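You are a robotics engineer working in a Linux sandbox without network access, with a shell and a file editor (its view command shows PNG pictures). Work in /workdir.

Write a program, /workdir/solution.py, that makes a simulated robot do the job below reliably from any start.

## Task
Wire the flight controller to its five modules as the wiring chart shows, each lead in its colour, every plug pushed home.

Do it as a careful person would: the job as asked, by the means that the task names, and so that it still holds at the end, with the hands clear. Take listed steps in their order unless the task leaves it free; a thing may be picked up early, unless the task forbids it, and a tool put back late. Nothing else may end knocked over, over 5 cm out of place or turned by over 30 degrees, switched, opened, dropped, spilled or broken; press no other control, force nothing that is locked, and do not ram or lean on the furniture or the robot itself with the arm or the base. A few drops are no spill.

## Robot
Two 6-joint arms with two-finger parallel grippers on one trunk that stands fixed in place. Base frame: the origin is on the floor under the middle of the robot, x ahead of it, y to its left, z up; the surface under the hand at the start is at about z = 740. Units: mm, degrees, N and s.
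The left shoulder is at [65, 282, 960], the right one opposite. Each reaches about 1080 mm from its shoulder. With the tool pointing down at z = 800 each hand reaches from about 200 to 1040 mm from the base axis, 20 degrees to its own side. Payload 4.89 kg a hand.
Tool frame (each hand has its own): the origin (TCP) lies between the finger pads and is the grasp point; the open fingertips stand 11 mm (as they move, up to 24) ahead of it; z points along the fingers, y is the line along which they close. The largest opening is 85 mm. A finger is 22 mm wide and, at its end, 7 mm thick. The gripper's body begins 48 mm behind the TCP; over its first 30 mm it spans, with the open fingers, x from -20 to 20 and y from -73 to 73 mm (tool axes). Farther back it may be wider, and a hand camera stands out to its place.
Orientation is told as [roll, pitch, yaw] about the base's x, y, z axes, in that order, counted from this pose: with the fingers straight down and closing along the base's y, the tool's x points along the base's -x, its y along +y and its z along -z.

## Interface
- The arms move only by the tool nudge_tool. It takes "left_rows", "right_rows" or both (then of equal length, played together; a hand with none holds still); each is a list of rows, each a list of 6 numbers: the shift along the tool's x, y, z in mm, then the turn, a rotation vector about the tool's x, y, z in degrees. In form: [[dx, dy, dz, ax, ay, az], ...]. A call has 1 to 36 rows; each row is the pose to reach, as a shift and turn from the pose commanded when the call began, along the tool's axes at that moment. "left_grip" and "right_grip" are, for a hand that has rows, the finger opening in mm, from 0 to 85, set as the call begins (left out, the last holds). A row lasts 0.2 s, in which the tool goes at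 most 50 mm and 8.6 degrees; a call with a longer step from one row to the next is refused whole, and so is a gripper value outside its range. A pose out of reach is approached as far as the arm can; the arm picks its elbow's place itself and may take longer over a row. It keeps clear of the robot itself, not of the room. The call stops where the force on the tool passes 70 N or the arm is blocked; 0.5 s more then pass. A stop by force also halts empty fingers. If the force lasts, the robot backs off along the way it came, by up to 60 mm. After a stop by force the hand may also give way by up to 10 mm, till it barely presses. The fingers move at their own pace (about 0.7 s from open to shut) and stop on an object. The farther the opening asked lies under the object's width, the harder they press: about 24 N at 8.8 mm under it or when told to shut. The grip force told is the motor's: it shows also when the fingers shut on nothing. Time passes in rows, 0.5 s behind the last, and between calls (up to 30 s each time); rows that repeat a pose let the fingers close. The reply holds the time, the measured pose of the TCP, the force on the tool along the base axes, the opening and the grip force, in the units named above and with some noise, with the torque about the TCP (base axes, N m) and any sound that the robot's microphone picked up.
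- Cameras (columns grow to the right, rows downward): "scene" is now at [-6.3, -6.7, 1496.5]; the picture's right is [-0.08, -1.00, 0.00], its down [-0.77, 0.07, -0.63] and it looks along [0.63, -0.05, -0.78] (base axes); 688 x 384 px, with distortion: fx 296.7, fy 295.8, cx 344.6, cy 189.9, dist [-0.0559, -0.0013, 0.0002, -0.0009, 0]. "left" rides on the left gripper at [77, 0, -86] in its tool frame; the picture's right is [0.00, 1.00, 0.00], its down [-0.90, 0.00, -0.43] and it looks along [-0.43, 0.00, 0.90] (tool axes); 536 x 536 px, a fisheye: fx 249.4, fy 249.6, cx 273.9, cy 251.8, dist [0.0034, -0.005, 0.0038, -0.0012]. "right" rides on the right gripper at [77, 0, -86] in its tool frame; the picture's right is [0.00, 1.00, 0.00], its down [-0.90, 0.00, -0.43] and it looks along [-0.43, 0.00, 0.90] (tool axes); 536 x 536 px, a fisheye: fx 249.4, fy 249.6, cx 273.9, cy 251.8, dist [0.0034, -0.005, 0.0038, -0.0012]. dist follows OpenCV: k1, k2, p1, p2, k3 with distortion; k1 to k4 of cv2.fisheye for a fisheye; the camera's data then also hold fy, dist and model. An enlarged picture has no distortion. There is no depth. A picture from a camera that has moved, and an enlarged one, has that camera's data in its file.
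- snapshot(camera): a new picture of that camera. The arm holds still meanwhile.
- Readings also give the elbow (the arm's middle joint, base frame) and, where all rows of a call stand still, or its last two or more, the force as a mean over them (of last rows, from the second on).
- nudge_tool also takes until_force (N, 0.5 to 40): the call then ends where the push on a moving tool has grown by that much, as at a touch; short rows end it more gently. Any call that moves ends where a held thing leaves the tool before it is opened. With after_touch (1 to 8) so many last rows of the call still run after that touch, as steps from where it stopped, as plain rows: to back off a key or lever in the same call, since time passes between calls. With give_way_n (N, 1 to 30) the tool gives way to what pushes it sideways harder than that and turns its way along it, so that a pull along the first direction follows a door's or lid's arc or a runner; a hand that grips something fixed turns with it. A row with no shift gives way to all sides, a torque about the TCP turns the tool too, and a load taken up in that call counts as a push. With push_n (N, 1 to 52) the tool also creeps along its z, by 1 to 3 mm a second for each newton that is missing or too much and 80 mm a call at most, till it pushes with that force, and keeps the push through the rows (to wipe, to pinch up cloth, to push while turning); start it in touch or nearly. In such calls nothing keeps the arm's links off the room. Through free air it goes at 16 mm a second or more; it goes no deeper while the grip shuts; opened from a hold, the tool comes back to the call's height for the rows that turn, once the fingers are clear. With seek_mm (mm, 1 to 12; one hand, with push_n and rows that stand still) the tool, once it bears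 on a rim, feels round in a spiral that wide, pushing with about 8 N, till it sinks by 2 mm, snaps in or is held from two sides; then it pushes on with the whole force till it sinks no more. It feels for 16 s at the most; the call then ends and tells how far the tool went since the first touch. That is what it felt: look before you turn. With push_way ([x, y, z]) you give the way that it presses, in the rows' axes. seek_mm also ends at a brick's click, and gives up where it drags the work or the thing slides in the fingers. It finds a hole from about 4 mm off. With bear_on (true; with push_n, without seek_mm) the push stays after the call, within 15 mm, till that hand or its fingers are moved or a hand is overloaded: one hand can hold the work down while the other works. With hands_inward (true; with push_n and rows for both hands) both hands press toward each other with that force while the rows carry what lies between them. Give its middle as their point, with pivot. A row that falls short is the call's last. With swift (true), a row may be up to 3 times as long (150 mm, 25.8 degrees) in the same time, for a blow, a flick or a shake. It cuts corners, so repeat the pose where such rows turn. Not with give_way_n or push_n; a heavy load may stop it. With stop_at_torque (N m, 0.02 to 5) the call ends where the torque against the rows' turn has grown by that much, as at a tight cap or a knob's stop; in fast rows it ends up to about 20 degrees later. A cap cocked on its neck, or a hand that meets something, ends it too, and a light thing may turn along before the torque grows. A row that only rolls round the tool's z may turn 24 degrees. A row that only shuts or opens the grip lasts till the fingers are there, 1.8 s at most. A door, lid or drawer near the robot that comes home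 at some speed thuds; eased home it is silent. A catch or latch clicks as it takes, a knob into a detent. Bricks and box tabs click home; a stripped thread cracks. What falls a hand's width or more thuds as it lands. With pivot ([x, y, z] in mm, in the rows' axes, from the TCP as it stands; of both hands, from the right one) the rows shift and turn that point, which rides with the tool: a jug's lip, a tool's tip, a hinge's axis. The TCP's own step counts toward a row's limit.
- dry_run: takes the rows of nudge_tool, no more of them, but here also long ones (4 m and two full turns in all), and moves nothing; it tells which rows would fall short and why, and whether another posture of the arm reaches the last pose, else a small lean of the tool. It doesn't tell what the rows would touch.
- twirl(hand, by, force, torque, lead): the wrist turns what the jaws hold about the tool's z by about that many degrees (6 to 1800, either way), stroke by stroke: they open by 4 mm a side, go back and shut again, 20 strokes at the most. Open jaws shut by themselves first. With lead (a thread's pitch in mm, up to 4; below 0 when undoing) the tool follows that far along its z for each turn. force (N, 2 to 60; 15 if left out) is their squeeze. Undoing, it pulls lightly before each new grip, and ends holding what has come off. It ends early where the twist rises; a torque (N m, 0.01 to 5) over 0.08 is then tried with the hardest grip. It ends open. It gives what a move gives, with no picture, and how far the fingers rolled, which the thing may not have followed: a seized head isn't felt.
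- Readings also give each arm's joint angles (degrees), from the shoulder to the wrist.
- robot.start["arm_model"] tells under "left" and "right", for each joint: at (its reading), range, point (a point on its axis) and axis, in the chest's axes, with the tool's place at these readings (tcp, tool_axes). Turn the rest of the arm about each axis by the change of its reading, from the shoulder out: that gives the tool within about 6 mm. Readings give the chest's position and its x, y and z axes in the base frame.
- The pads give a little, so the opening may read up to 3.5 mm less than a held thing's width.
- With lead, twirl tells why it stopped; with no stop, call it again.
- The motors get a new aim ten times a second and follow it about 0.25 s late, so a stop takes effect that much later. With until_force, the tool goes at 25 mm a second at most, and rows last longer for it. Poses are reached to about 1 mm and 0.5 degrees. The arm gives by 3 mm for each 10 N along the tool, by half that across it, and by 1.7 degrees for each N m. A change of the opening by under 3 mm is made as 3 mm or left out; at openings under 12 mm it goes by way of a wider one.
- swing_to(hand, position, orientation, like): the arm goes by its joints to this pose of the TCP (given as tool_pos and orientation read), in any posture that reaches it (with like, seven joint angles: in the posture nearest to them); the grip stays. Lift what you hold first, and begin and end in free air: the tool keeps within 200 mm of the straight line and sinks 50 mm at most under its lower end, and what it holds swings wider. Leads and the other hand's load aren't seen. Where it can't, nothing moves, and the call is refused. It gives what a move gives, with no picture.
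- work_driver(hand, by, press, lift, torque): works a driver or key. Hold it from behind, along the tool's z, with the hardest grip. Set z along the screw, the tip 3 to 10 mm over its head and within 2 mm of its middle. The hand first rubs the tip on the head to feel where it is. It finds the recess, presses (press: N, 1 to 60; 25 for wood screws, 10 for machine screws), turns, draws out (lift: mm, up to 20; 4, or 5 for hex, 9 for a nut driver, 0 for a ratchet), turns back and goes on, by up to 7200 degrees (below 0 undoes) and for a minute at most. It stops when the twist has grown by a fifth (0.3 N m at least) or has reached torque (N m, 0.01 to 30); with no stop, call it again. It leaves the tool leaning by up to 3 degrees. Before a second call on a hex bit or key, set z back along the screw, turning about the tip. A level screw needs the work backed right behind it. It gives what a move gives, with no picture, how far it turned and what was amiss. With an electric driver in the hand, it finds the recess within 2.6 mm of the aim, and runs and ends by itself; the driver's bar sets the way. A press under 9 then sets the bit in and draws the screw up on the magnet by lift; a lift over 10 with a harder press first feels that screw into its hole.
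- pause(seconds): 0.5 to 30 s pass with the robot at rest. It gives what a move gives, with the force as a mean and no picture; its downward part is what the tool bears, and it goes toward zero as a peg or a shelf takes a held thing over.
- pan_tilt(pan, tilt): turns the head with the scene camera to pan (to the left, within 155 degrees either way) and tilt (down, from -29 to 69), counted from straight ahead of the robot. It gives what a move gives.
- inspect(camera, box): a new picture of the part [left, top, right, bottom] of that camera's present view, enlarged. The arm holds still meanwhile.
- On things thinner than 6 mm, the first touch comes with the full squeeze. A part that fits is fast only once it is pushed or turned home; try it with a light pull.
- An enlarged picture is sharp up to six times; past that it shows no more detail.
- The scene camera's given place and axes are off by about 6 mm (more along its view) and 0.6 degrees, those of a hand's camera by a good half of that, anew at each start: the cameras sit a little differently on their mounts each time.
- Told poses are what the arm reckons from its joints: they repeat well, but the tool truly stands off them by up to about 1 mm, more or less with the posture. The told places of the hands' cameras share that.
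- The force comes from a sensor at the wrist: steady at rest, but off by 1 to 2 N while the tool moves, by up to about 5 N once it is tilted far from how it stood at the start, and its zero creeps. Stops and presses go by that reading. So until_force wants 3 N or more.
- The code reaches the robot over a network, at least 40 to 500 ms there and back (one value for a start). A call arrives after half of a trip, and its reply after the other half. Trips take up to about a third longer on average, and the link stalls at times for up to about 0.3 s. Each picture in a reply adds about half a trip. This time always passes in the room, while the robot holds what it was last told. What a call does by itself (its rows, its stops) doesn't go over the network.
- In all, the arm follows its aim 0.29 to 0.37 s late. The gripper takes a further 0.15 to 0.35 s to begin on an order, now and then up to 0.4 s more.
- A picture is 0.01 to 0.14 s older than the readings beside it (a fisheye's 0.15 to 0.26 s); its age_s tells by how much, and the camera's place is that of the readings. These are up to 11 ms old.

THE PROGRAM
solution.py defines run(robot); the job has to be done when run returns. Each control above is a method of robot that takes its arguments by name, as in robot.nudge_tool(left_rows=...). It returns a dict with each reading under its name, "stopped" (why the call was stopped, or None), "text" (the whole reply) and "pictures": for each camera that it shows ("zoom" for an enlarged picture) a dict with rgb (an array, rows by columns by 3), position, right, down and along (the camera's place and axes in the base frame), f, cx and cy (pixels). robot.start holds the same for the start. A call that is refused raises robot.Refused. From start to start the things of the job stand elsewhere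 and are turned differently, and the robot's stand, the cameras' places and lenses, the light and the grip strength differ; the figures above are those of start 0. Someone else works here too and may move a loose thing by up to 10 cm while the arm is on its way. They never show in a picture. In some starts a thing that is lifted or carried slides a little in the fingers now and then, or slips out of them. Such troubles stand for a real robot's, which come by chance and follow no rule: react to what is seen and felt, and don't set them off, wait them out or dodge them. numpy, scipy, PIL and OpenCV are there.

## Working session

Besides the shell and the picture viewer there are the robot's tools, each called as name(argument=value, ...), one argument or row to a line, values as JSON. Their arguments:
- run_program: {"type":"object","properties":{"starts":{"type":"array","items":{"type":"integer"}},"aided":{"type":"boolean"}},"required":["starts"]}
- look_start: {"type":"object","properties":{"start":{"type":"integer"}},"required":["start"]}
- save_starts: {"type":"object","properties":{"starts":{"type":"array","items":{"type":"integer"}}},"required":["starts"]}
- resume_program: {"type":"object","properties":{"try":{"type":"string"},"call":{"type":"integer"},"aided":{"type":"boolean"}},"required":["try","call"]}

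Start 0 reads:
t: 0.0
left_tool_pos: [580.7, 303.9, 987.8]
left_orientation: [0.0, -0.1, 0.0]
left_wrist_force: [0.0, 0.0, 0.0]
left_wrist_torque: [0.0, 0.0, 0.0]
left_finger_gap: 85.1
left_grasp_force: 0.0
left_joint angles: [-2.0, 7.4, 0.0, 105.4, 112.9, 90.0, -2.0]
left_elbow: [115.2, 414.9, 1382.0]
right_tool_pos: [589.9, -294.4, 1077.0]
right_orientation: [0.0, 0.1, -0.1]
right_wrist_force: [0.0, 0.0, 0.0]
right_wrist_torque: [0.0, 0.0, 0.0]
right_finger_gap: 85.1
right_grasp_force: 0.0
right_joint angles: [-0.9, 5.6, 0.0, 93.8, 99.3, 90.0, -0.8]
right_elbow: [101.1, -414.0, 1383.2]
chest position: [0.2, 0.0, 960.1]
chest axes: [[1.0, 0.0, 0.0], [0.0, 1.0, 0.0], [0.0, 0.0, 1.0]]
head pan, tilt: [-4.8, 50.8]
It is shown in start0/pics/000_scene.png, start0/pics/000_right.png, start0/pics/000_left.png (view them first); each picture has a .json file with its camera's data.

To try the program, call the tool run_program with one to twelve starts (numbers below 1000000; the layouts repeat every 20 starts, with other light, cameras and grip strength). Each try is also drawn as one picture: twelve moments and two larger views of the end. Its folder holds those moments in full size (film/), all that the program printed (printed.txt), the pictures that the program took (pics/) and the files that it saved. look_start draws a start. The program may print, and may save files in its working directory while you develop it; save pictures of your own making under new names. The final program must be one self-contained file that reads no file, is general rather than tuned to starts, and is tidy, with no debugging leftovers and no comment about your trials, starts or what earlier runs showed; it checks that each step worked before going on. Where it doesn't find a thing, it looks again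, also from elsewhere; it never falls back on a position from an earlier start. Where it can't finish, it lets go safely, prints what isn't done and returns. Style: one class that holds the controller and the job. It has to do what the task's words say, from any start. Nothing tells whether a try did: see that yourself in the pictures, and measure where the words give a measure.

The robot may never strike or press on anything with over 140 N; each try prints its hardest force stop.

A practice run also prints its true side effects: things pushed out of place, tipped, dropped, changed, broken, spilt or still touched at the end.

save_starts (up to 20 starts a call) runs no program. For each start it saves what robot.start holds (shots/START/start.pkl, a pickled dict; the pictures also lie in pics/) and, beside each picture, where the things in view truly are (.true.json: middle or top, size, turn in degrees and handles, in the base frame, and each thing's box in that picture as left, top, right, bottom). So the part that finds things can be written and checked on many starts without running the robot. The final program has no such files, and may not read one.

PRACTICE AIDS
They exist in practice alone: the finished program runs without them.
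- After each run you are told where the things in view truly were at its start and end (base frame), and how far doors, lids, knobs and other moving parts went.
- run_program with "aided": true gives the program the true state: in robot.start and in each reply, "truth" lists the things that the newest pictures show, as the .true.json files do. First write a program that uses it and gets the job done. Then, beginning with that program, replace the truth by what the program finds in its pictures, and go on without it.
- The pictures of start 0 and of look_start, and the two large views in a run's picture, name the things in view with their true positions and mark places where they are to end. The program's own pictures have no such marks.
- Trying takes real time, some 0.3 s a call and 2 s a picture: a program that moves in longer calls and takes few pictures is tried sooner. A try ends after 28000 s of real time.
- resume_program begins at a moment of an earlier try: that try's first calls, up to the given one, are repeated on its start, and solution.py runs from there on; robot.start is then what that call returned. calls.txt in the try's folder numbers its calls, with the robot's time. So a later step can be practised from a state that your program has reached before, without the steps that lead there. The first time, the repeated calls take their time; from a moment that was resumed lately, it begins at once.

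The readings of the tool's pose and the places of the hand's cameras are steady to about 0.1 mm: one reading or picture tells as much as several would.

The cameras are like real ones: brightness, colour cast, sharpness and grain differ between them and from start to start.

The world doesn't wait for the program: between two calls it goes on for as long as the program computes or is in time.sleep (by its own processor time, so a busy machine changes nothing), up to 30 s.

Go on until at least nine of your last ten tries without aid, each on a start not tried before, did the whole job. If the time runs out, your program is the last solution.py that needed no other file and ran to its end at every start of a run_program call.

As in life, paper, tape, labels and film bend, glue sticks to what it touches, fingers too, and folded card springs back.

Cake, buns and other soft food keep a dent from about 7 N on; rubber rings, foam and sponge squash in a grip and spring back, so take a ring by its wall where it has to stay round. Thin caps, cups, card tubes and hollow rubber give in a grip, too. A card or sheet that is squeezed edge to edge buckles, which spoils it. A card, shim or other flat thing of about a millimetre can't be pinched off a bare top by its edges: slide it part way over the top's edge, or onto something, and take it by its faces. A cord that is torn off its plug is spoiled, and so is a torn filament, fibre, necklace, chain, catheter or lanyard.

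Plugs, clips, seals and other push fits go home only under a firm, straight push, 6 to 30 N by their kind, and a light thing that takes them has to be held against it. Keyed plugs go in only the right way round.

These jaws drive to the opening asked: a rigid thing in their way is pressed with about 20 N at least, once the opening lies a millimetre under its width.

```bash
cd /workdir; ls -laR . | head -60; cat start0/pics/*.json; nproc; free -g; python3 -V
```

```text
.:
total 16
drwxr-xr-x  4 agent agent 4096 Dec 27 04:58 .
drwxr-xr-x 22 root  root  4096 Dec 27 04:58 ..
drwxr-xr-x  2 agent agent 4096 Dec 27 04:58 pics
drwxr-xr-x  3 agent agent 4096 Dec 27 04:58 start0

./pics:
total 8
drwxr-xr-x 2 agent agent 4096 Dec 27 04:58 .
drwxr-xr-x 4 agent agent 4096 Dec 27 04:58 ..

./start0:
total 12
drwxr-xr-x 3 agent agent 4096 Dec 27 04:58 .
drwxr-xr-x 4 agent agent 4096 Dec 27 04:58 ..
drwxr-xr-x 2 agent agent 4096 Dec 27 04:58 pics

./start0/pics:
total 1244
drwxr-xr-x 2 agent agent   4096 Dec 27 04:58 .
drwxr-xr-x 3 agent agent   4096 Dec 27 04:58 ..
-rw-r--r-- 1 agent agent    271 Jan  1  1970 000_left.json
-rw-r--r-- 1 agent agent 381376 Jan  1  1970 000_left.png
-rw-r--r-- 1 agent agent    270 Jan  1  1970 000_right.json
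-rw-r--r-- 1 agent agent 441057 Jan  1  1970 000_right.png
-rw-r--r-- 1 agent agent    272 Jan  1  1970 000_scene.json
-rw-r--r-- 1 agent agent 422292 Jan  1  1970 000_scene.png
{"position": [503.0, 303.4, 1074.3], "right": [-0.0007, 1.0, -0.0024], "down": [0.9021, 0.0017, 0.4314], "along": [0.4314, -0.0019, -0.9021], "f": 249.4, "cx": 273.9, "cy": 251.8, "fy": 249.6, "dist": [0.0034, -0.005, 0.0038, -0.0012], "model": "fisheye", "age_s": 0.235}{"position": [512.9, -294.3, 1163.2], "right": [-0.0001, 1.0, -0.0022], "down": [0.9033, 0.001, 0.4292], "along": [0.4292, -0.002, -0.9033], "f": 249.4, "cx": 273.9, "cy": 251.8, "fy": 249.6, "dist": [0.0034, -0.005, 0.0038, -0.0012], "model": "fisheye", "age_s": 0.195}{"position": [-6.3, -6.7, 1496.5], "right": [-0.0838, -0.9965, 0.0], "down": [-0.7723, 0.065, -0.6319], "along": [0.6297, -0.053, -0.775], "f": 296.7, "cx": 344.6, "cy": 189.9, "fy": 295.8, "dist": [-0.0559, -0.0013, 0.0002, -0.0009, 0], "model": "radial", "age_s": 0.042}2
               total        used        free      shared  buff/cache   available
Mem:               3           0           3           0           0           3
Swap:              0           0           0
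Python 3.13.15
```

View /workdir/start0/pics/000_scene.png

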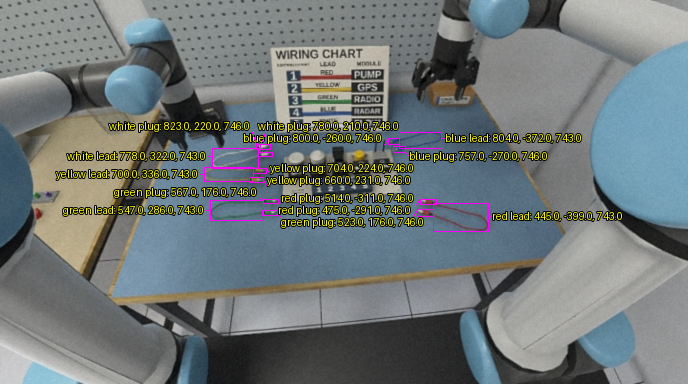

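View /workdir/start0/pics/000_right.png

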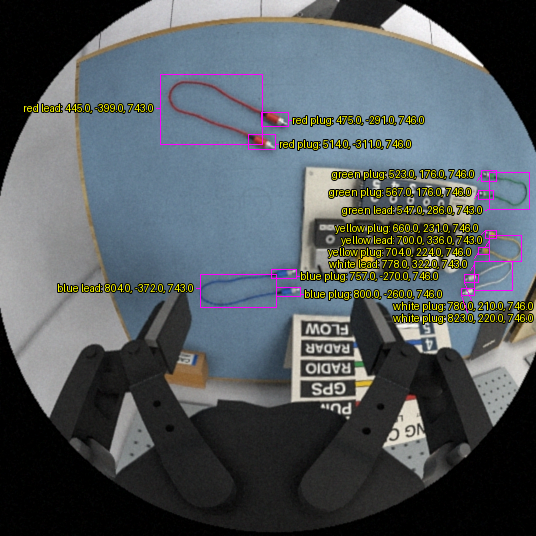

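View /workdir/start0/pics/000_left.png

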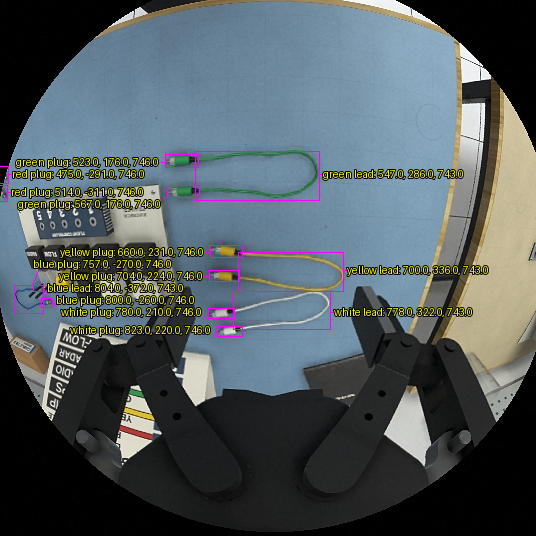

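save_starts(
  starts=[0,1,2,3,4,5,6,7,8,9,10,11,12,13,14,15,16,17,18,19],
)

```text
shots/0: start.pkl, pics/000_scene.true.json, pics/000_right.true.json, pics/000_left.true.json
shots/1: start.pkl, pics/000_scene.true.json, pics/000_right.true.json, pics/000_left.true.json
shots/2: start.pkl, pics/000_scene.true.json, pics/000_right.true.json, pics/000_left.true.json
shots/3: start.pkl, pics/000_scene.true.json, pics/000_right.true.json, pics/000_left.true.json
shots/4: start.pkl, pics/000_scene.true.json, pics/000_right.true.json, pics/000_left.true.json
shots/5: start.pkl, pics/000_scene.true.json, pics/000_right.true.json, pics/000_left.true.json
shots/6: start.pkl, pics/000_scene.true.json, pics/000_right.true.json, pics/000_left.true.json
shots/7: start.pkl, pics/000_scene.true.json, pics/000_right.true.json, pics/000_left.true.json
shots/8: start.pkl, pics/000_scene.true.json, pics/000_right.true.json, pics/000_left.true.json
shots/9: start.pkl, pics/000_scene.true.json, pics/000_right.true.json, pics/000_left.true.json
shots/10: start.pkl, pics/000_scene.true.json, pics/000_right.true.json, pics/000_left.true.json
shots/11: start.pkl, pics/000_scene.true.json, pics/000_right.true.json, pics/000_left.true.json
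shots/12: start.pkl, pics/000_scene.true.json, pics/000_right.true.json, pics/000_left.true.json
shots/13: start.pkl, pics/000_scene.true.json, pics/000_right.true.json, pics/000_left.true.json
shots/14: start.pkl, pics/000_scene.true.json, pics/000_right.true.json, pics/000_left.true.json
shots/15: start.pkl, pics/000_scene.true.json, pics/000_right.true.json, pics/000_left.true.json
shots/16: start.pkl, pics/000_scene.true.json, pics/000_right.true.json, pics/000_left.true.json
shots/17: start.pkl, pics/000_scene.true.json, pics/000_right.true.json, pics/000_left.true.json
shots/18: start.pkl, pics/000_scene.true.json, pics/000_right.true.json, pics/000_left.true.json
shots/19: start.pkl, pics/000_scene.true.json, pics/000_right.true.json, pics/000_left.true.json
```

```bash
cd /workdir; ls -R shots/0; cat shots/0/pics/000_scene.true.json; python3 -c "
import pickle,numpy as np
s=pickle.load(open('shots/0/start.pkl','rb'))
def show(d,ind=0):
    for k,v in d.items():
        if isinstance(v,dict):
            print(' '*ind+str(k)); show(v,ind+2)
        elif isinstance(v,np.ndarray): print(' '*ind+str(k),v.shape,v.dtype)
        else: print(' '*ind+str(k),repr(v)[:1500])
show(s)
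"; pip list 2>/dev/null; fc-list | head
```

```text
shots/0:
pics
start.pkl

shots/0/pics:
000_left.json
000_left.png
000_left.true.json
000_right.json
000_right.png
000_right.true.json
000_scene.json
000_scene.png
000_scene.true.json
{"time_s": 0.0, "things": [{"name": "red lead", "centre": [445.0, -399.0, 743.0], "corners": [[400.0, -456.0, 742.0], [432.0, -470.0, 742.0], [504.0, -331.0, 746.0], [465.0, -312.0, 746.0]], "top_z": 746.0, "box": [433, 203, 488, 231]}, {"name": "red plug", "centre": [475.0, -291.0, 746.0], "size": [14.0, 14.0, 46.0], "yaw": -27.0, "tilt": 90, "foot_top_z": [737.0, 756.0], "box": [417, 209, 433, 216]}, {"name": "red plug", "centre": [514.0, -311.0, 746.0], "size": [14.0, 14.0, 46.0], "yaw": -27.0, "tilt": 90, "foot_top_z": [737.0, 756.0], "box": [420, 199, 436, 204]}, {"name": "yellow lead", "centre": [700.0, 336.0, 743.0], "corners": [[664.0, 253.0, 746.0], [707.0, 246.0, 746.0], [727.0, 403.0, 742.0], [700.0, 412.0, 742.0]], "top_z": 746.0, "box": [204, 167, 253, 181]}, {"name": "yellow plug", "centre": [660.0, 231.0, 746.0], "size": [14.0, 14.0, 46.0], "yaw": -10.0, "tilt": 90, "foot_top_z": [737.0, 756.0], "box": [249, 177, 263, 182]}, {"name": "yellow plug", "centre": [704.0, 224.0, 746.0], "size": [14.0, 14.0, 46.0], "yaw": -10.0, "tilt": 90, "foot_top_z": [737.0, 756.0], "box": [253, 168, 266, 173]}, {"name": "green lead", "centre": [547.0, 286.0, 743.0], "corners": [[524.0, 352.0, 742.0], [524.0, 199.0, 746.0], [568.0, 198.0, 746.0], [558.0, 357.0, 742.0]], "top_z": 746.0, "box": [210, 200, 263, 220]}, {"name": "green plug", "centre": [523.0, 176.0, 746.0], "size": [14.0, 14.0, 46.0], "yaw": -1.0, "tilt": 90, "foot_top_z": [737.0, 756.0], "box": [262, 210, 277, 215]}, {"name": "green plug", "centre": [567.0, 176.0, 746.0], "size":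 [14.0, 14.0, 46.0], "yaw": -1.0, "tilt": 90, "foot_top_z": [737.0, 756.0], "box": [263, 199, 278, 203]}, {"name": "blue lead", "centre": [804.0, -372.0, 743.0], "corners": [[763.0, -293.0, 746.0], [802.0, -443.0, 742.0], [832.0, -440.0, 742.0], [805.0, -282.0, 746.0]], "top_z": 746.0, "box": [399, 132, 441, 148]}, {"name": "blue plug", "centre": [757.0, -270.0, 746.0], "size": [14.0, 14.0, 46.0], "yaw": 14.0, "tilt": 90, "foot_top_z": [737.0, 756.0], "box": [393, 146, 405, 152]}, {"name": "blue plug", "centre": [800.0, -260.0, 746.0], "size": [14.0, 14.0, 46.0], "yaw": 14.0, "tilt": 90, "foot_top_z": [737.0, 756.0], "box": [388, 138, 399, 144]}, {"name": "white lead", "centre": [778.0, 322.0, 743.0], "corners": [[741.0, 381.0, 742.0], [775.0, 232.0, 746.0], [818.0, 242.0, 746.0], [773.0, 394.0, 742.0]], "top_z": 746.0, "box": [212, 148, 258, 168]}, {"name": "white plug", "centre": [780.0, 210.0, 746.0], "size": [14.0, 14.0, 46.0], "yaw": 12.0, "tilt": 90, "foot_top_z": [737.0, 756.0], "box": [258, 152, 272, 156]}, {"name": "white plug", "centre": [823.0, 220.0, 746.0], "size": [14.0, 14.0, 46.0], "yaw": 12.0, "tilt": 90, "foot_top_z": [737.0, 756.0], "box": [256, 144, 270, 149]}]}stopped None
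text 't: 0.0\nleft_tool_pos: [580.7, 303.9, 987.8]\nleft_orientation: [0.0, -0.1, 0.0]\nleft_wrist_force: [0.0, 0.0, 0.0]\nleft_wrist_torque: [0.0, 0.0, 0.0]\nleft_finger_gap: 85.1\nleft_grasp_force: 0.0\nleft_joint angles: [-2.0, 7.4, 0.0, 105.4, 112.9, 90.0, -2.0]\nleft_elbow: [115.2, 414.9, 1382.0]\nright_tool_pos: [589.9, -294.4, 1077.0]\nright_orientation: [0.0, 0.1, -0.1]\nright_wrist_force: [0.0, 0.0, 0.0]\nright_wrist_torque: [0.0, 0.0, 0.0]\nright_finger_gap: 85.1\nright_grasp_force: 0.0\nright_joint angles: [-0.9, 5.6, 0.0, 93.8, 99.3, 90.0, -0.8]\nright_elbow: [101.1, -414.0, 1383.2]\nchest position: [0.2, 0.0, 960.1]\nchest axes: [[1.0, 0.0, 0.0], [0.0, 1.0, 0.0], [0.0, 0.0, 1.0]]\nhead pan, tilt: [-4.8, 50.8]'
t 0.0
left_tool_pos [580.7, 303.9, 987.8]
left_orientation [0.0, -0.1, 0.0]
left_wrist_force [0.0, 0.0, 0.0]
left_wrist_torque [0.0, 0.0, 0.0]
left_finger_gap 85.1
left_grasp_force 0.0
left_joint angles [-2.0, 7.4, 0.0, 105.4, 112.9, 90.0, -2.0]
left_elbow [115.2, 414.9, 1382.0]
right_tool_pos [589.9, -294.4, 1077.0]
right_orientation [0.0, 0.1, -0.1]
right_wrist_force [0.0, 0.0, 0.0]
right_wrist_torque [0.0, 0.0, 0.0]
right_finger_gap 85.1
right_grasp_force 0.0
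right_joint angles [-0.9, 5.6, 0.0, 93.8, 99.3, 90.0, -0.8]
right_elbow [101.1, -414.0, 1383.2]
chest position [0.2, 0.0, 960.1]
chest axes [[1.0, 0.0, 0.0], [0.0, 1.0, 0.0], [0.0, 0.0, 1.0]]
head pan, tilt [-4.8, 50.8]
pictures
  scene
    position (3,) float64
    right (3,) float64
    down (3,) float64
    along (3,) float64
    f 296.7
    cx 344.6
    cy 189.9
    fy 295.8
    dist (5,) float64
    model 'radial'
    age_s 0.042
    rgb (384, 688, 3) uint8
  right
    position (3,) float64
    right (3,) float64
    down (3,) float64
    along (3,) float64
    f 249.4
    cx 273.9
    cy 251.8
    fy 249.6
    dist (4,) float64
    model 'fisheye'
    age_s 0.195
    rgb (536, 536, 3) uint8
  left
    position (3,) float64
    right (3,) float64
    down (3,) float64
    along (3,) float64
    f 249.4
    cx 273.9
    cy 251.8
    fy 249.6
    dist (4,) float64
    model 'fisheye'
    age_s 0.235
    rgb (536, 536, 3) uint8
arm_model
  left
    at [-1.98, 7.35, 0.0, 105.44, 112.87, 89.99, -1.99]
    range [[-170.0, 170.0], [-95.0, 112.0], [0.0, 0.0], [2.0, 164.0], [-66.0, 273.0], [-170.0, 170.0], [-175.0, 175.0]]
    point [[60.0, 420.0, 0.0], [64.8, 282.1, 0.0], [64.8, 282.1, 0.0], [114.6, 414.9, 421.5], [475.8, 427.4, 269.7], [480.2, 300.5, 269.7], [580.2, 303.9, 169.8]]
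    axis [[0.0, 0.0, -1.0], [-0.0346, 0.9994, 0.0], [0.0, 0.0, 0.0], [-0.0346, 0.9994, 0.0], [0.0346, -0.9994, 0.0], [0.9994, 0.0346, 0.0015], [-0.0015, 0.0002, 1.0]]
    slides [False, False, False, False, False, False, False]
    tcp [580.5, 303.9, 27.8]
    tool_axes [[-1.0, 0.0001, -0.0015], [0.0001, 1.0, -0.0002], [0.0015, -0.0002, -1.0]]
  right
    at [-0.89, 5.58, 0.0, 93.79, 99.3, 90.01, -0.84]
    range [[-170.0, 170.0], [-95.0, 112.0], [0.0, 0.0], [2.0, 164.0], [-66.0, 273.0], [-170.0, 170.0], [-175.0, 175.0]]
    point [[60.0, -420.0, 0.0], [62.2, -282.0, 0.0], [62.2, -282.0, 0.0], [101.4, -413.6, 423.0], [488.1, -419.7, 359.2], [490.1, -292.7, 359.2], [590.0, -294.2, 259.1]]
    axis [[0.0, 0.0, 1.0], [0.0156, 0.9999, 0.0], [0.0, 0.0, 0.0], [0.0156, 0.9999, 0.0], [-0.0156, -0.9999, 0.0], [-0.9999, 0.0156, 0.0011], [-0.0011, -0.0001, -1.0]]
    slides [False, False, False, False, False, False, False]
    tcp [589.8, -294.3, 117.0]
    tool_axes [[-1.0, 0.0009, 0.0011], [0.0009, 1.0, -0.0001], [-0.0011, -0.0001, -1.0]]bash: fc-list: command not found
```

View /workdir/v/sc0.png

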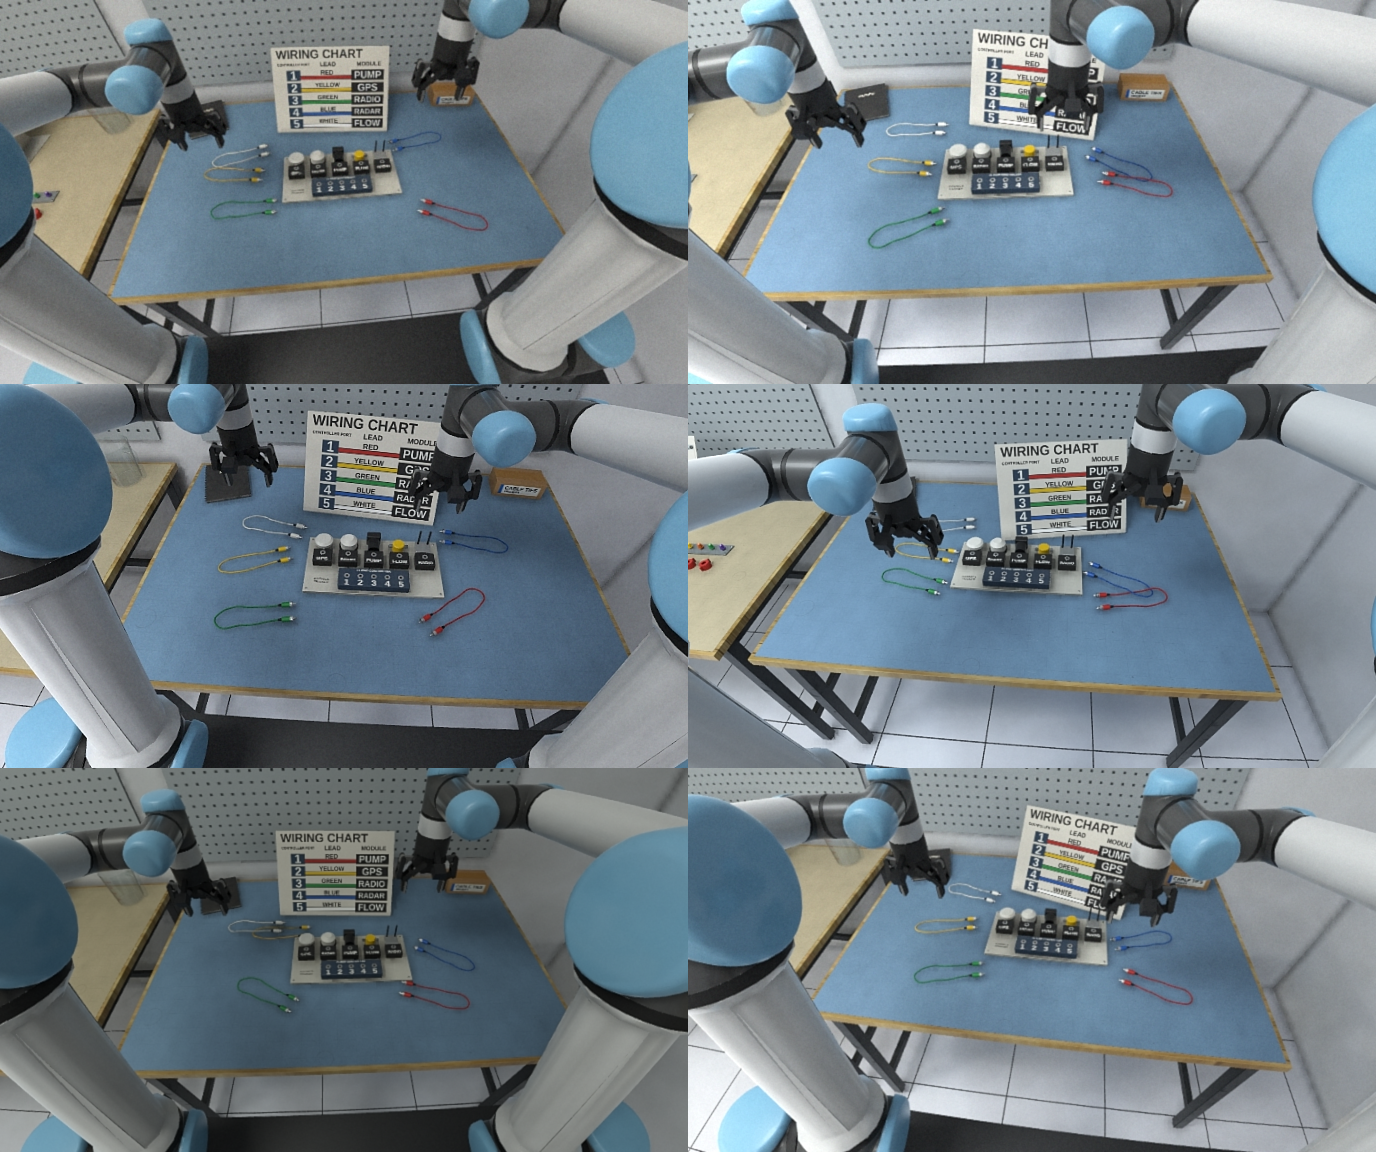

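View /workdir/v/sc6.png

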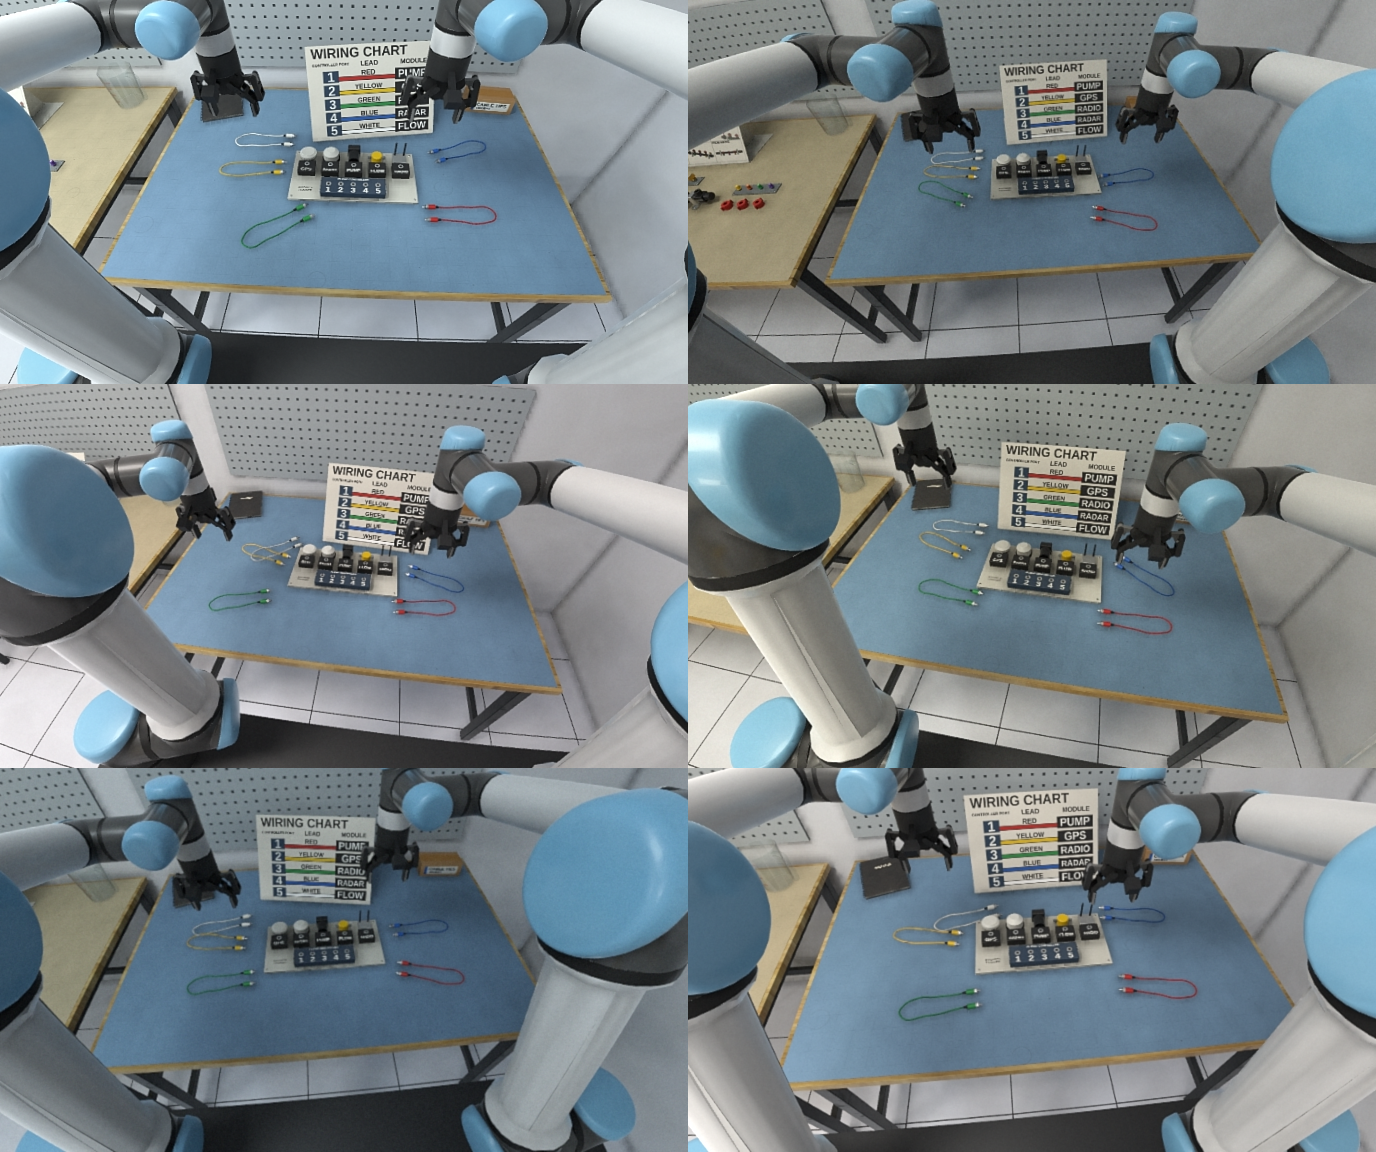

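View /workdir/v/sc12.png

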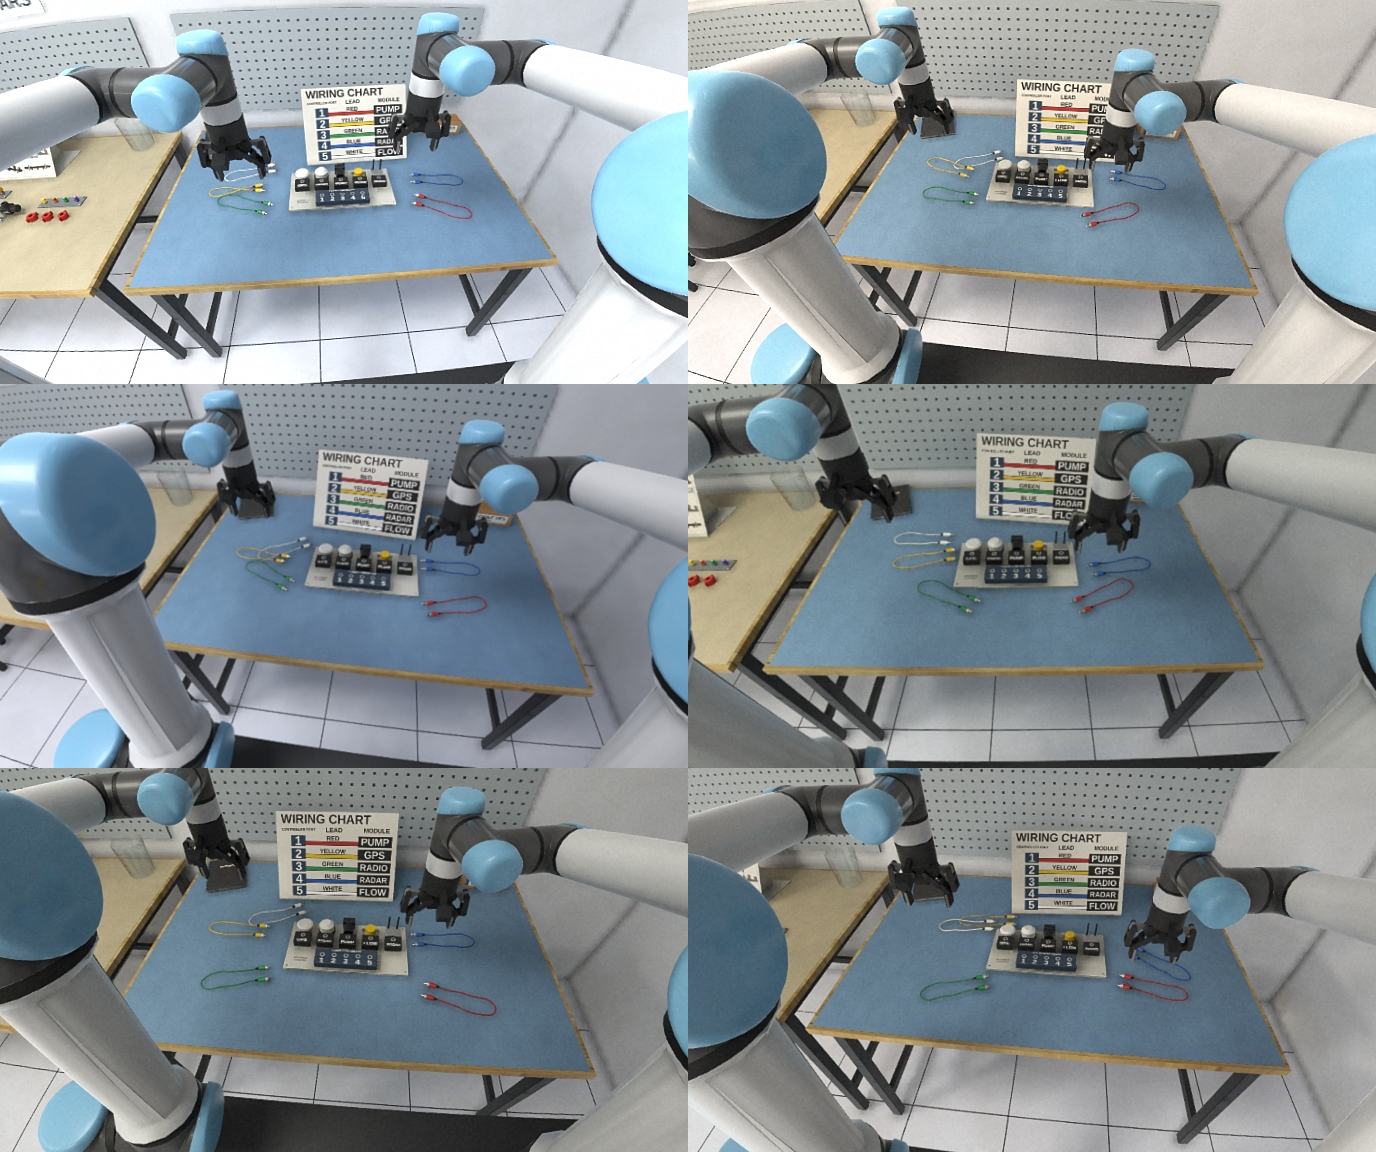

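```bash
cd /workdir; python3 -c "
import json,numpy as np
for i in range(20):
    th={}
    for c in ('scene','left','right'):
        for t in json.load(open(f'shots/{i}/pics/000_{c}.true.json'))['things']:
            th[(t['name'],tuple(t['centre']))]=t
    print(i,' | '.join(f\"{k[0][:3]} {int(k[1][0])},{int(k[1][1])},{int(k[1][2])} {t.get('yaw')} {t.get('tilt')}\" for k,t in th.items() if 'plug' in k[0]), [k for k in th if 'plug' not in k[0] and 'lead' not in k[0]])
"
cat > solution.py <<'E'
import numpy as np, pickle
from scipy.spatial.transform import Rotation as Rot
R0=np.diag([-1.,1,-1])
def rot(o): return Rot.from_euler('xyz',o,degrees=True).as_matrix()@R0
def run(robot):
    st={'r':robot.start}
    def move(h,p,R,grip=None):
        r=st['r']; p0=np.array(r[h+'_tool_pos']); Ra=rot(r[h+'_orientation'])
        d=Ra.T@(np.array(p)-p0); w=Rot.from_matrix(Ra.T@R).as_rotvec(degrees=True)
        n=int(max(np.linalg.norm(d)/40,np.linalg.norm(w)/7))+1
        rows=[list(np.r_[d,w]*(i+1)/n) for i in range(n)]
        kw={h+'_rows':rows}
        if grip is not None: kw[h+'_grip']=grip
        st['r']=robot.nudge_tool(**kw); print(st['r']['text'], list(st['r'].get('pictures',{})))
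    out={}
    r=robot.inspect(camera='scene',box=[270,130,410,210]); out['board']=r['pictures']; print(r['text'])
    r=robot.inspect(camera='scene',box=[260,40,400,140]); out['chart']=r['pictures']
    move('right',[680,-20,900],R0)
    r=robot.snapshot(camera='right'); out['r1']=r['pictures']; print(r['text'])
    r=robot.inspect(camera='right',box=[140,60,400,320]); out['r2']=r['pictures']
    r=robot.inspect(camera='right',box=[220,100,320,200]); out['r3']=r['pictures']
    move('left',[560,200,800],R0)
    r=robot.snapshot(camera='left'); out['l1']=r['pictures']
    r=robot.inspect(camera='left',box=[150,130,350,330]); out['l2']=r['pictures']
    for k,v in out.items():
        for c,p in v.items(): print(k,c,{a:(b.shape if a=='rgb' else b) for a,b in p.items()})
    pickle.dump(out,open('out.pkl','wb'))
E
```

```text
0 red 475,-291,746 -27.0 90 | red 514,-311,746 -27.0 90 | yel 660,231,746 -10.0 90 | yel 704,224,746 -10.0 90 | gre 523,176,746 -1.0 90 | gre 567,176,746 -1.0 90 | blu 757,-270,746 14.0 90 | blu 800,-260,746 14.0 90 | whi 780,210,746 12.0 90 | whi 823,220,746 12.0 90 []
1 red 648,-236,746 -15.0 90 | red 681,-256,747 -20.0 88 | yel 705,291,746 -10.0 90 | yel 748,283,746 -10.0 90 | gre 526,220,746 22.0 90 | gre 567,237,746 22.0 90 | blu 748,-211,746 -32.0 90 | blu 785,-235,746 -34.0 90 | whi 889,270,746 -3.0 90 | whi 932,268,746 -3.0 90 []
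2 red 404,-209,746 36.0 90 | red 439,-183,746 36.0 90 | yel 613,201,746 18.0 90 | yel 655,214,746 18.0 90 | gre 419,166,746 9.0 90 | gre 462,173,746 9.0 90 | blu 711,-273,746 -8.0 90 | blu 755,-279,746 -8.0 90 | whi 709,186,746 -14.0 90 | whi 752,175,746 -14.0 90 [('wiring chart', (903.0, -41.0, 873.0))]
3 red 614,-149,746 12.0 90 | red 658,-143,746 9.0 90 | yel 766,325,746 -10.0 90 | yel 809,317,746 -10.0 90 | gre 634,332,746 -15.0 90 | gre 677,321,746 -15.0 90 | blu 738,-113,746 -23.0 90 | blu 779,-130,746 -26.0 90 | whi 933,285,746 9.0 90 | whi 977,292,746 9.0 90 []
4 red 502,-211,746 -19.0 90 | red 544,-225,746 -19.0 90 | yel 764,104,746 -1.0 90 | yel 808,104,746 -1.0 90 | gre 464,149,746 -30.0 90 | gre 502,127,746 -30.0 90 | blu 686,-288,746 -33.0 90 | blu 722,-312,746 -33.0 90 | whi 794,204,747 -7.0 89 | whi 838,201,746 -5.0 90 []
5 red 597,-193,746 -19.0 90 | red 639,-207,746 -19.0 90 | yel 765,308,746 12.0 90 | yel 808,317,746 12.0 90 | gre 570,241,746 14.0 90 | gre 612,252,746 14.0 90 | blu 732,-188,746 21.0 90 | blu 773,-172,746 21.0 90 | whi 915,275,746 -15.0 90 | whi 957,263,746 -15.0 90 []
6 red 499,-224,746 1.0 90 | red 543,-223,746 1.0 90 | yel 660,233,746 4.0 90 | yel 704,237,746 4.0 90 | gre 491,123,746 33.0 90 | gre 528,147,746 33.0 90 | blu 733,-282,746 22.0 90 | blu 773,-266,746 22.0 90 | whi 787,221,746 0.0 90 | whi 831,221,746 0.0 90 []
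7 red 549,-252,746 -18.0 90 | red 591,-265,746 -18.0 90 | yel 766,159,746 -9.0 90 | yel 810,151,746 -9.0 90 | gre 639,191,746 -29.0 90 | gre 677,170,746 -29.0 90 | blu 696,-324,746 10.0 90 | blu 739,-316,746 10.0 90 | whi 865,140,746 2.0 90 | whi 909,141,746 2.0 90 []
8 red 542,-99,746 7.0 90 | red 586,-94,746 7.0 90 | yel 711,346,747 -24.0 88 | yel 754,334,747 -18.0 88 | gre 529,347,746 17.0 90 | gre 571,360,746 17.0 90 | blu 710,-139,746 -18.0 90 | blu 752,-152,746 -18.0 90 | whi 818,302,746 36.0 90 | whi 854,325,746 38.0 90 []
9 red 533,-105,746 0.0 90 | red 577,-104,746 0.0 90 | yel 727,392,746 -22.0 90 | yel 767,376,746 -22.0 90 | gre 540,288,746 -9.0 90 | gre 584,281,746 -9.0 90 | blu 770,-146,746 -34.0 90 | blu 807,-171,746 -34.0 90 | whi 855,351,746 -2.0 90 | whi 899,350,746 -2.0 90 []
10 red 511,-237,746 -17.0 90 | red 554,-249,746 -17.0 90 | yel 667,279,746 -7.0 90 | yel 712,279,746 -11.0 90 | gre 518,234,746 4.0 90 | gre 562,237,746 4.0 90 | blu 677,-259,746 4.0 90 | blu 721,-256,746 4.0 90 | whi 776,270,746 3.0 90 | whi 819,272,746 11.0 90 [('wiring chart', (973.0, 8.0, 873.0))]
11 red 464,-307,746 -11.0 90 | red 508,-316,746 -11.0 90 | yel 671,156,746 -12.0 90 | yel 714,147,746 -12.0 90 | gre 455,95,746 6.0 90 | gre 498,99,746 6.0 90 | blu 735,-316,746 -8.0 90 | blu 779,-322,746 -8.0 90 | whi 773,30,746 13.0 90 | whi 816,40,746 13.0 90 []
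12 red 701,-316,746 -27.0 90 | red 740,-336,746 -27.0 90 | yel 817,256,747 -180.0 94 | yel 845,261,746 -165.0 90 | gre 704,234,746 -21.0 90 | gre 746,219,746 -21.0 90 | blu 817,-341,746 -6.0 90 | blu 861,-346,746 -6.0 90 | whi 926,219,746 8.0 90 | whi 966,227,746 12.0 90 []
13 red 581,-131,746 23.0 90 | red 621,-113,746 23.0 90 | yel 775,350,746 -18.0 90 | yel 817,335,747 -22.0 88 | gre 639,297,746 -7.0 90 | gre 683,291,746 -7.0 90 | blu 804,-229,746 -11.0 90 | blu 847,-237,746 -11.0 90 | whi 886,227,746 23.0 90 | whi 927,244,746 23.0 90 []
14 red 590,-183,746 15.0 90 | red 632,-171,746 15.0 90 | yel 765,355,747 -10.0 88 | yel 794,343,747 -9.0 89 | gre 641,315,746 -28.0 90 | gre 681,297,746 -26.0 90 | blu 788,-178,746 0.0 90 | blu 832,-178,746 0.0 90 | whi 861,276,746 30.0 90 | whi 898,299,746 30.0 90 []
15 red 565,-152,746 28.0 90 | red 604,-131,746 28.0 90 | yel 778,267,746 11.0 90 | yel 821,275,746 11.0 90 | gre 570,192,746 -27.0 90 | gre 609,172,746 -27.0 90 | blu 706,-208,746 11.0 90 | blu 749,-200,746 11.0 90 | whi 861,303,746 -4.0 90 | whi 905,301,746 -4.0 90 []
16 red 483,-193,746 -15.0 90 | red 526,-204,746 -15.0 90 | yel 687,343,746 -3.0 90 | yel 731,341,746 -3.0 90 | gre 510,289,746 13.0 90 | gre 552,299,746 13.0 90 | blu 684,-182,746 4.0 90 | blu 728,-179,746 4.0 90 | whi 806,220,746 27.0 90 | whi 845,240,746 27.0 90 []
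17 red 673,-193,746 -12.0 90 | red 716,-202,746 -12.0 90 | yel 939,197,746 4.0 90 | yel 982,200,746 4.0 90 | gre 626,233,746 19.0 90 | gre 668,247,746 19.0 90 | blu 812,-236,746 -32.0 90 | blu 849,-259,746 -32.0 90 | whi 904,268,746 4.0 90 | whi 948,272,746 5.0 90 []
18 red 601,-388,746 9.0 90 | red 644,-382,746 9.0 90 | yel 677,152,746 30.0 90 | yel 715,174,746 30.0 90 | gre 471,150,746 -3.0 90 | gre 515,148,746 -3.0 90 | blu 543,-328,746 2.0 90 | blu 587,-326,746 2.0 90 | whi 839,69,746 16.0 90 | whi 881,81,746 16.0 90 [('wiring chart', (934.0, -200.0, 873.0))]
19 red 540,-80,746 10.0 90 | red 583,-73,746 10.0 90 | yel 731,288,746 30.0 90 | yel 769,310,746 30.0 90 | gre 531,220,746 -11.0 90 | gre 574,211,746 -11.0 90 | blu 808,-231,746 21.0 90 | blu 849,-216,746 21.0 90 | whi 814,174,746 8.0 90 | whi 857,180,746 8.0 90 []
```

run_program(
  starts=[0],
  aided=true,
)

```text
start 0: the program ran to its end; ended at 8 s after 9 calls; force stops 0; side effects: none; picture: runs/002_start0/film.png
truly, at the start (base frame, mm): red lead middle [445.0, -399.0, 743.0]; red plug middle [475.0, -291.0, 746.0], turned -27.0 degrees; red plug middle [514.0, -311.0, 746.0], turned -27.0 degrees; yellow lead middle [700.0, 336.0, 743.0]; yellow plug middle [660.0, 231.0, 746.0], turned -10.0 degrees; yellow plug middle [704.0, 224.0, 746.0], turned -10.0 degrees; green lead middle [547.0, 286.0, 743.0]; green plug middle [523.0, 176.0, 746.0], turned -1.0 degrees; green plug middle [567.0, 176.0, 746.0], turned -1.0 degrees; blue lead middle [804.0, -372.0, 743.0]; blue plug middle [757.0, -270.0, 746.0], turned 14.0 degrees; blue plug middle [800.0, -260.0, 746.0], turned 14.0 degrees; white lead middle [778.0, 322.0, 743.0]; white plug middle [780.0, 210.0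, 746.0], turned 12.0 degrees; white plug middle [823.0, 220.0, 746.0], turned 12.0 degrees
truly, at the end (base frame, mm): red lead middle [445.0, -399.0, 743.0]; red plug middle [475.0, -291.0, 746.0], turned -27.0 degrees; red plug middle [514.0, -311.0, 746.0], turned -27.0 degrees; yellow lead middle [700.0, 336.0, 743.0]; yellow plug middle [660.0, 231.0, 746.0], turned -10.0 degrees; yellow plug middle [704.0, 224.0, 746.0], turned -10.0 degrees; green lead middle [547.0, 286.0, 743.0]; green plug middle [523.0, 176.0, 746.0], turned -1.0 degrees; green plug middle [567.0, 176.0, 746.0], turned -1.0 degrees; blue lead middle [804.0, -372.0, 743.0]; blue plug middle [757.0, -270.0, 746.0], turned 14.0 degrees; blue plug middle [800.0, -260.0, 746.0], turned 14.0 degrees; white lead middle [778.0, 322.0, 743.0]; white plug middle [780.0, 210.0, 746.0], turned 12.0 degrees; white plug middle [823.0, 220.0, 746.0], turned 12.0 degrees; wiring chart middle [978.0, -46.0, 873.0], turned -95.0 degrees
-20.1, 900.5]
right_orientation: [0.0, 0.0, -0.1]
right_wrist_force: [0.1, 0.2, -0.3]
right_wrist_torque: [-0.04, 0.0, 0.0]
right_finger_gap: 85.1
right_grasp_force: 0.1
right_joint angles: [22.4, 38.4, 0.0, 74.2, 112.5, 90.0, 22.4]
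right_elbow: [301.0, -312.9, 1293.0]
left joints allow a turn about the tool's z of: [180.0, -160.0]
chest position: [0.2, 0.0, 960.1]
chest axes: [[1.0, -0.0001, 0.0], [0.0001, 1.0, 0.0], [0.0, 0.0, 1.0]]
head pan, tilt: [-4.8, 50.8] []
board zoom {'position': array([  -6.3,   -6.7, 1496.5]), 'right': array([-0.0838, -0.9965,  0.    ]), 'down': array([-0.7723,  0.065 , -0.6319]), 'along': array([ 0.6297, -0.053 , -0.7751]), 'f': 1405.9, 'cx': 365.6, 'cy': 286.2, 'age_s': 0.023, 'rgb': (382, 688, 3)}
chart zoom {'position': array([  -6.3,   -6.7, 1496.5]), 'right': array([-0.0838, -0.9965,  0.    ]), 'down': array([-0.7723,  0.065 , -0.6319]), 'along': array([ 0.6297, -0.053 , -0.775 ]), 'f': 1097.7, 'cx': 398.8, 'cy': 567.5, 'age_s': 0.041, 'rgb': (382, 688, 3)}
r1 right {'position': array([603.2, -19.9, 986.9]), 'right': array([ 0.    ,  1.    , -0.0027]), 'down': array([0.9033, 0.001 , 0.4291]), 'along': array([ 0.4291, -0.0024, -0.9033]), 'f': 249.4, 'cx': 273.9, 'cy': 251.8, 'fy': 249.6, 'dist': array([ 0.0034, -0.005 ,  0.0038, -0.0012]), 'model': 'fisheye', 'age_s': 0.218, 'rgb': (536, 536, 3)}
r2 zoom {'position': array([603.2, -20.2, 986.9]), 'right': array([ 1.0e-04,  1.0e+00, -2.3e-03]), 'down': array([9.032e-01, 8.000e-04, 4.291e-01]), 'along': array([ 0.4291, -0.0021, -0.9032]), 'f': 357.7, 'cx': 278.2, 'cy': 411.3, 'age_s': 0.201, 'rgb': (536, 536, 3)}
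r3 zoom {'position': array([603.2, -20.2, 986.9]), 'right': array([ 1.0e-04,  1.0e+00, -2.5e-03]), 'down': array([9.033e-01, 9.000e-04, 4.291e-01]), 'along': array([ 0.4291, -0.0022, -0.9033]), 'f': 1074.9, 'cx': 288.0, 'cy': 761.9, 'age_s': 0.219, 'rgb': (536, 536, 3)}
l1 left {'position': array([482. , 199.3, 886.9]), 'right': array([-5.0e-04,  1.0e+00, -2.4e-03]), 'down': array([0.9022, 0.0014, 0.4314]), 'along': array([ 0.4314, -0.002 , -0.9022]), 'f': 249.4, 'cx': 273.9, 'cy': 251.8, 'fy': 249.6, 'dist': array([ 0.0034, -0.005 ,  0.0038, -0.0012]), 'model': 'fisheye', 'age_s': 0.21, 'rgb': (536, 536, 3)}
l2 zoom {'position': array([482. , 199.5, 886.9]), 'right': array([-5.0e-04,  1.0e+00, -2.7e-03]), 'down': array([0.9021, 0.0017, 0.4315]), 'along': array([ 0.4315, -0.0023, -0.9021]), 'f': 570.2, 'cx': 339.6, 'cy': 333.4, 'age_s': 0.216, 'rgb': (536, 536, 3)}
```

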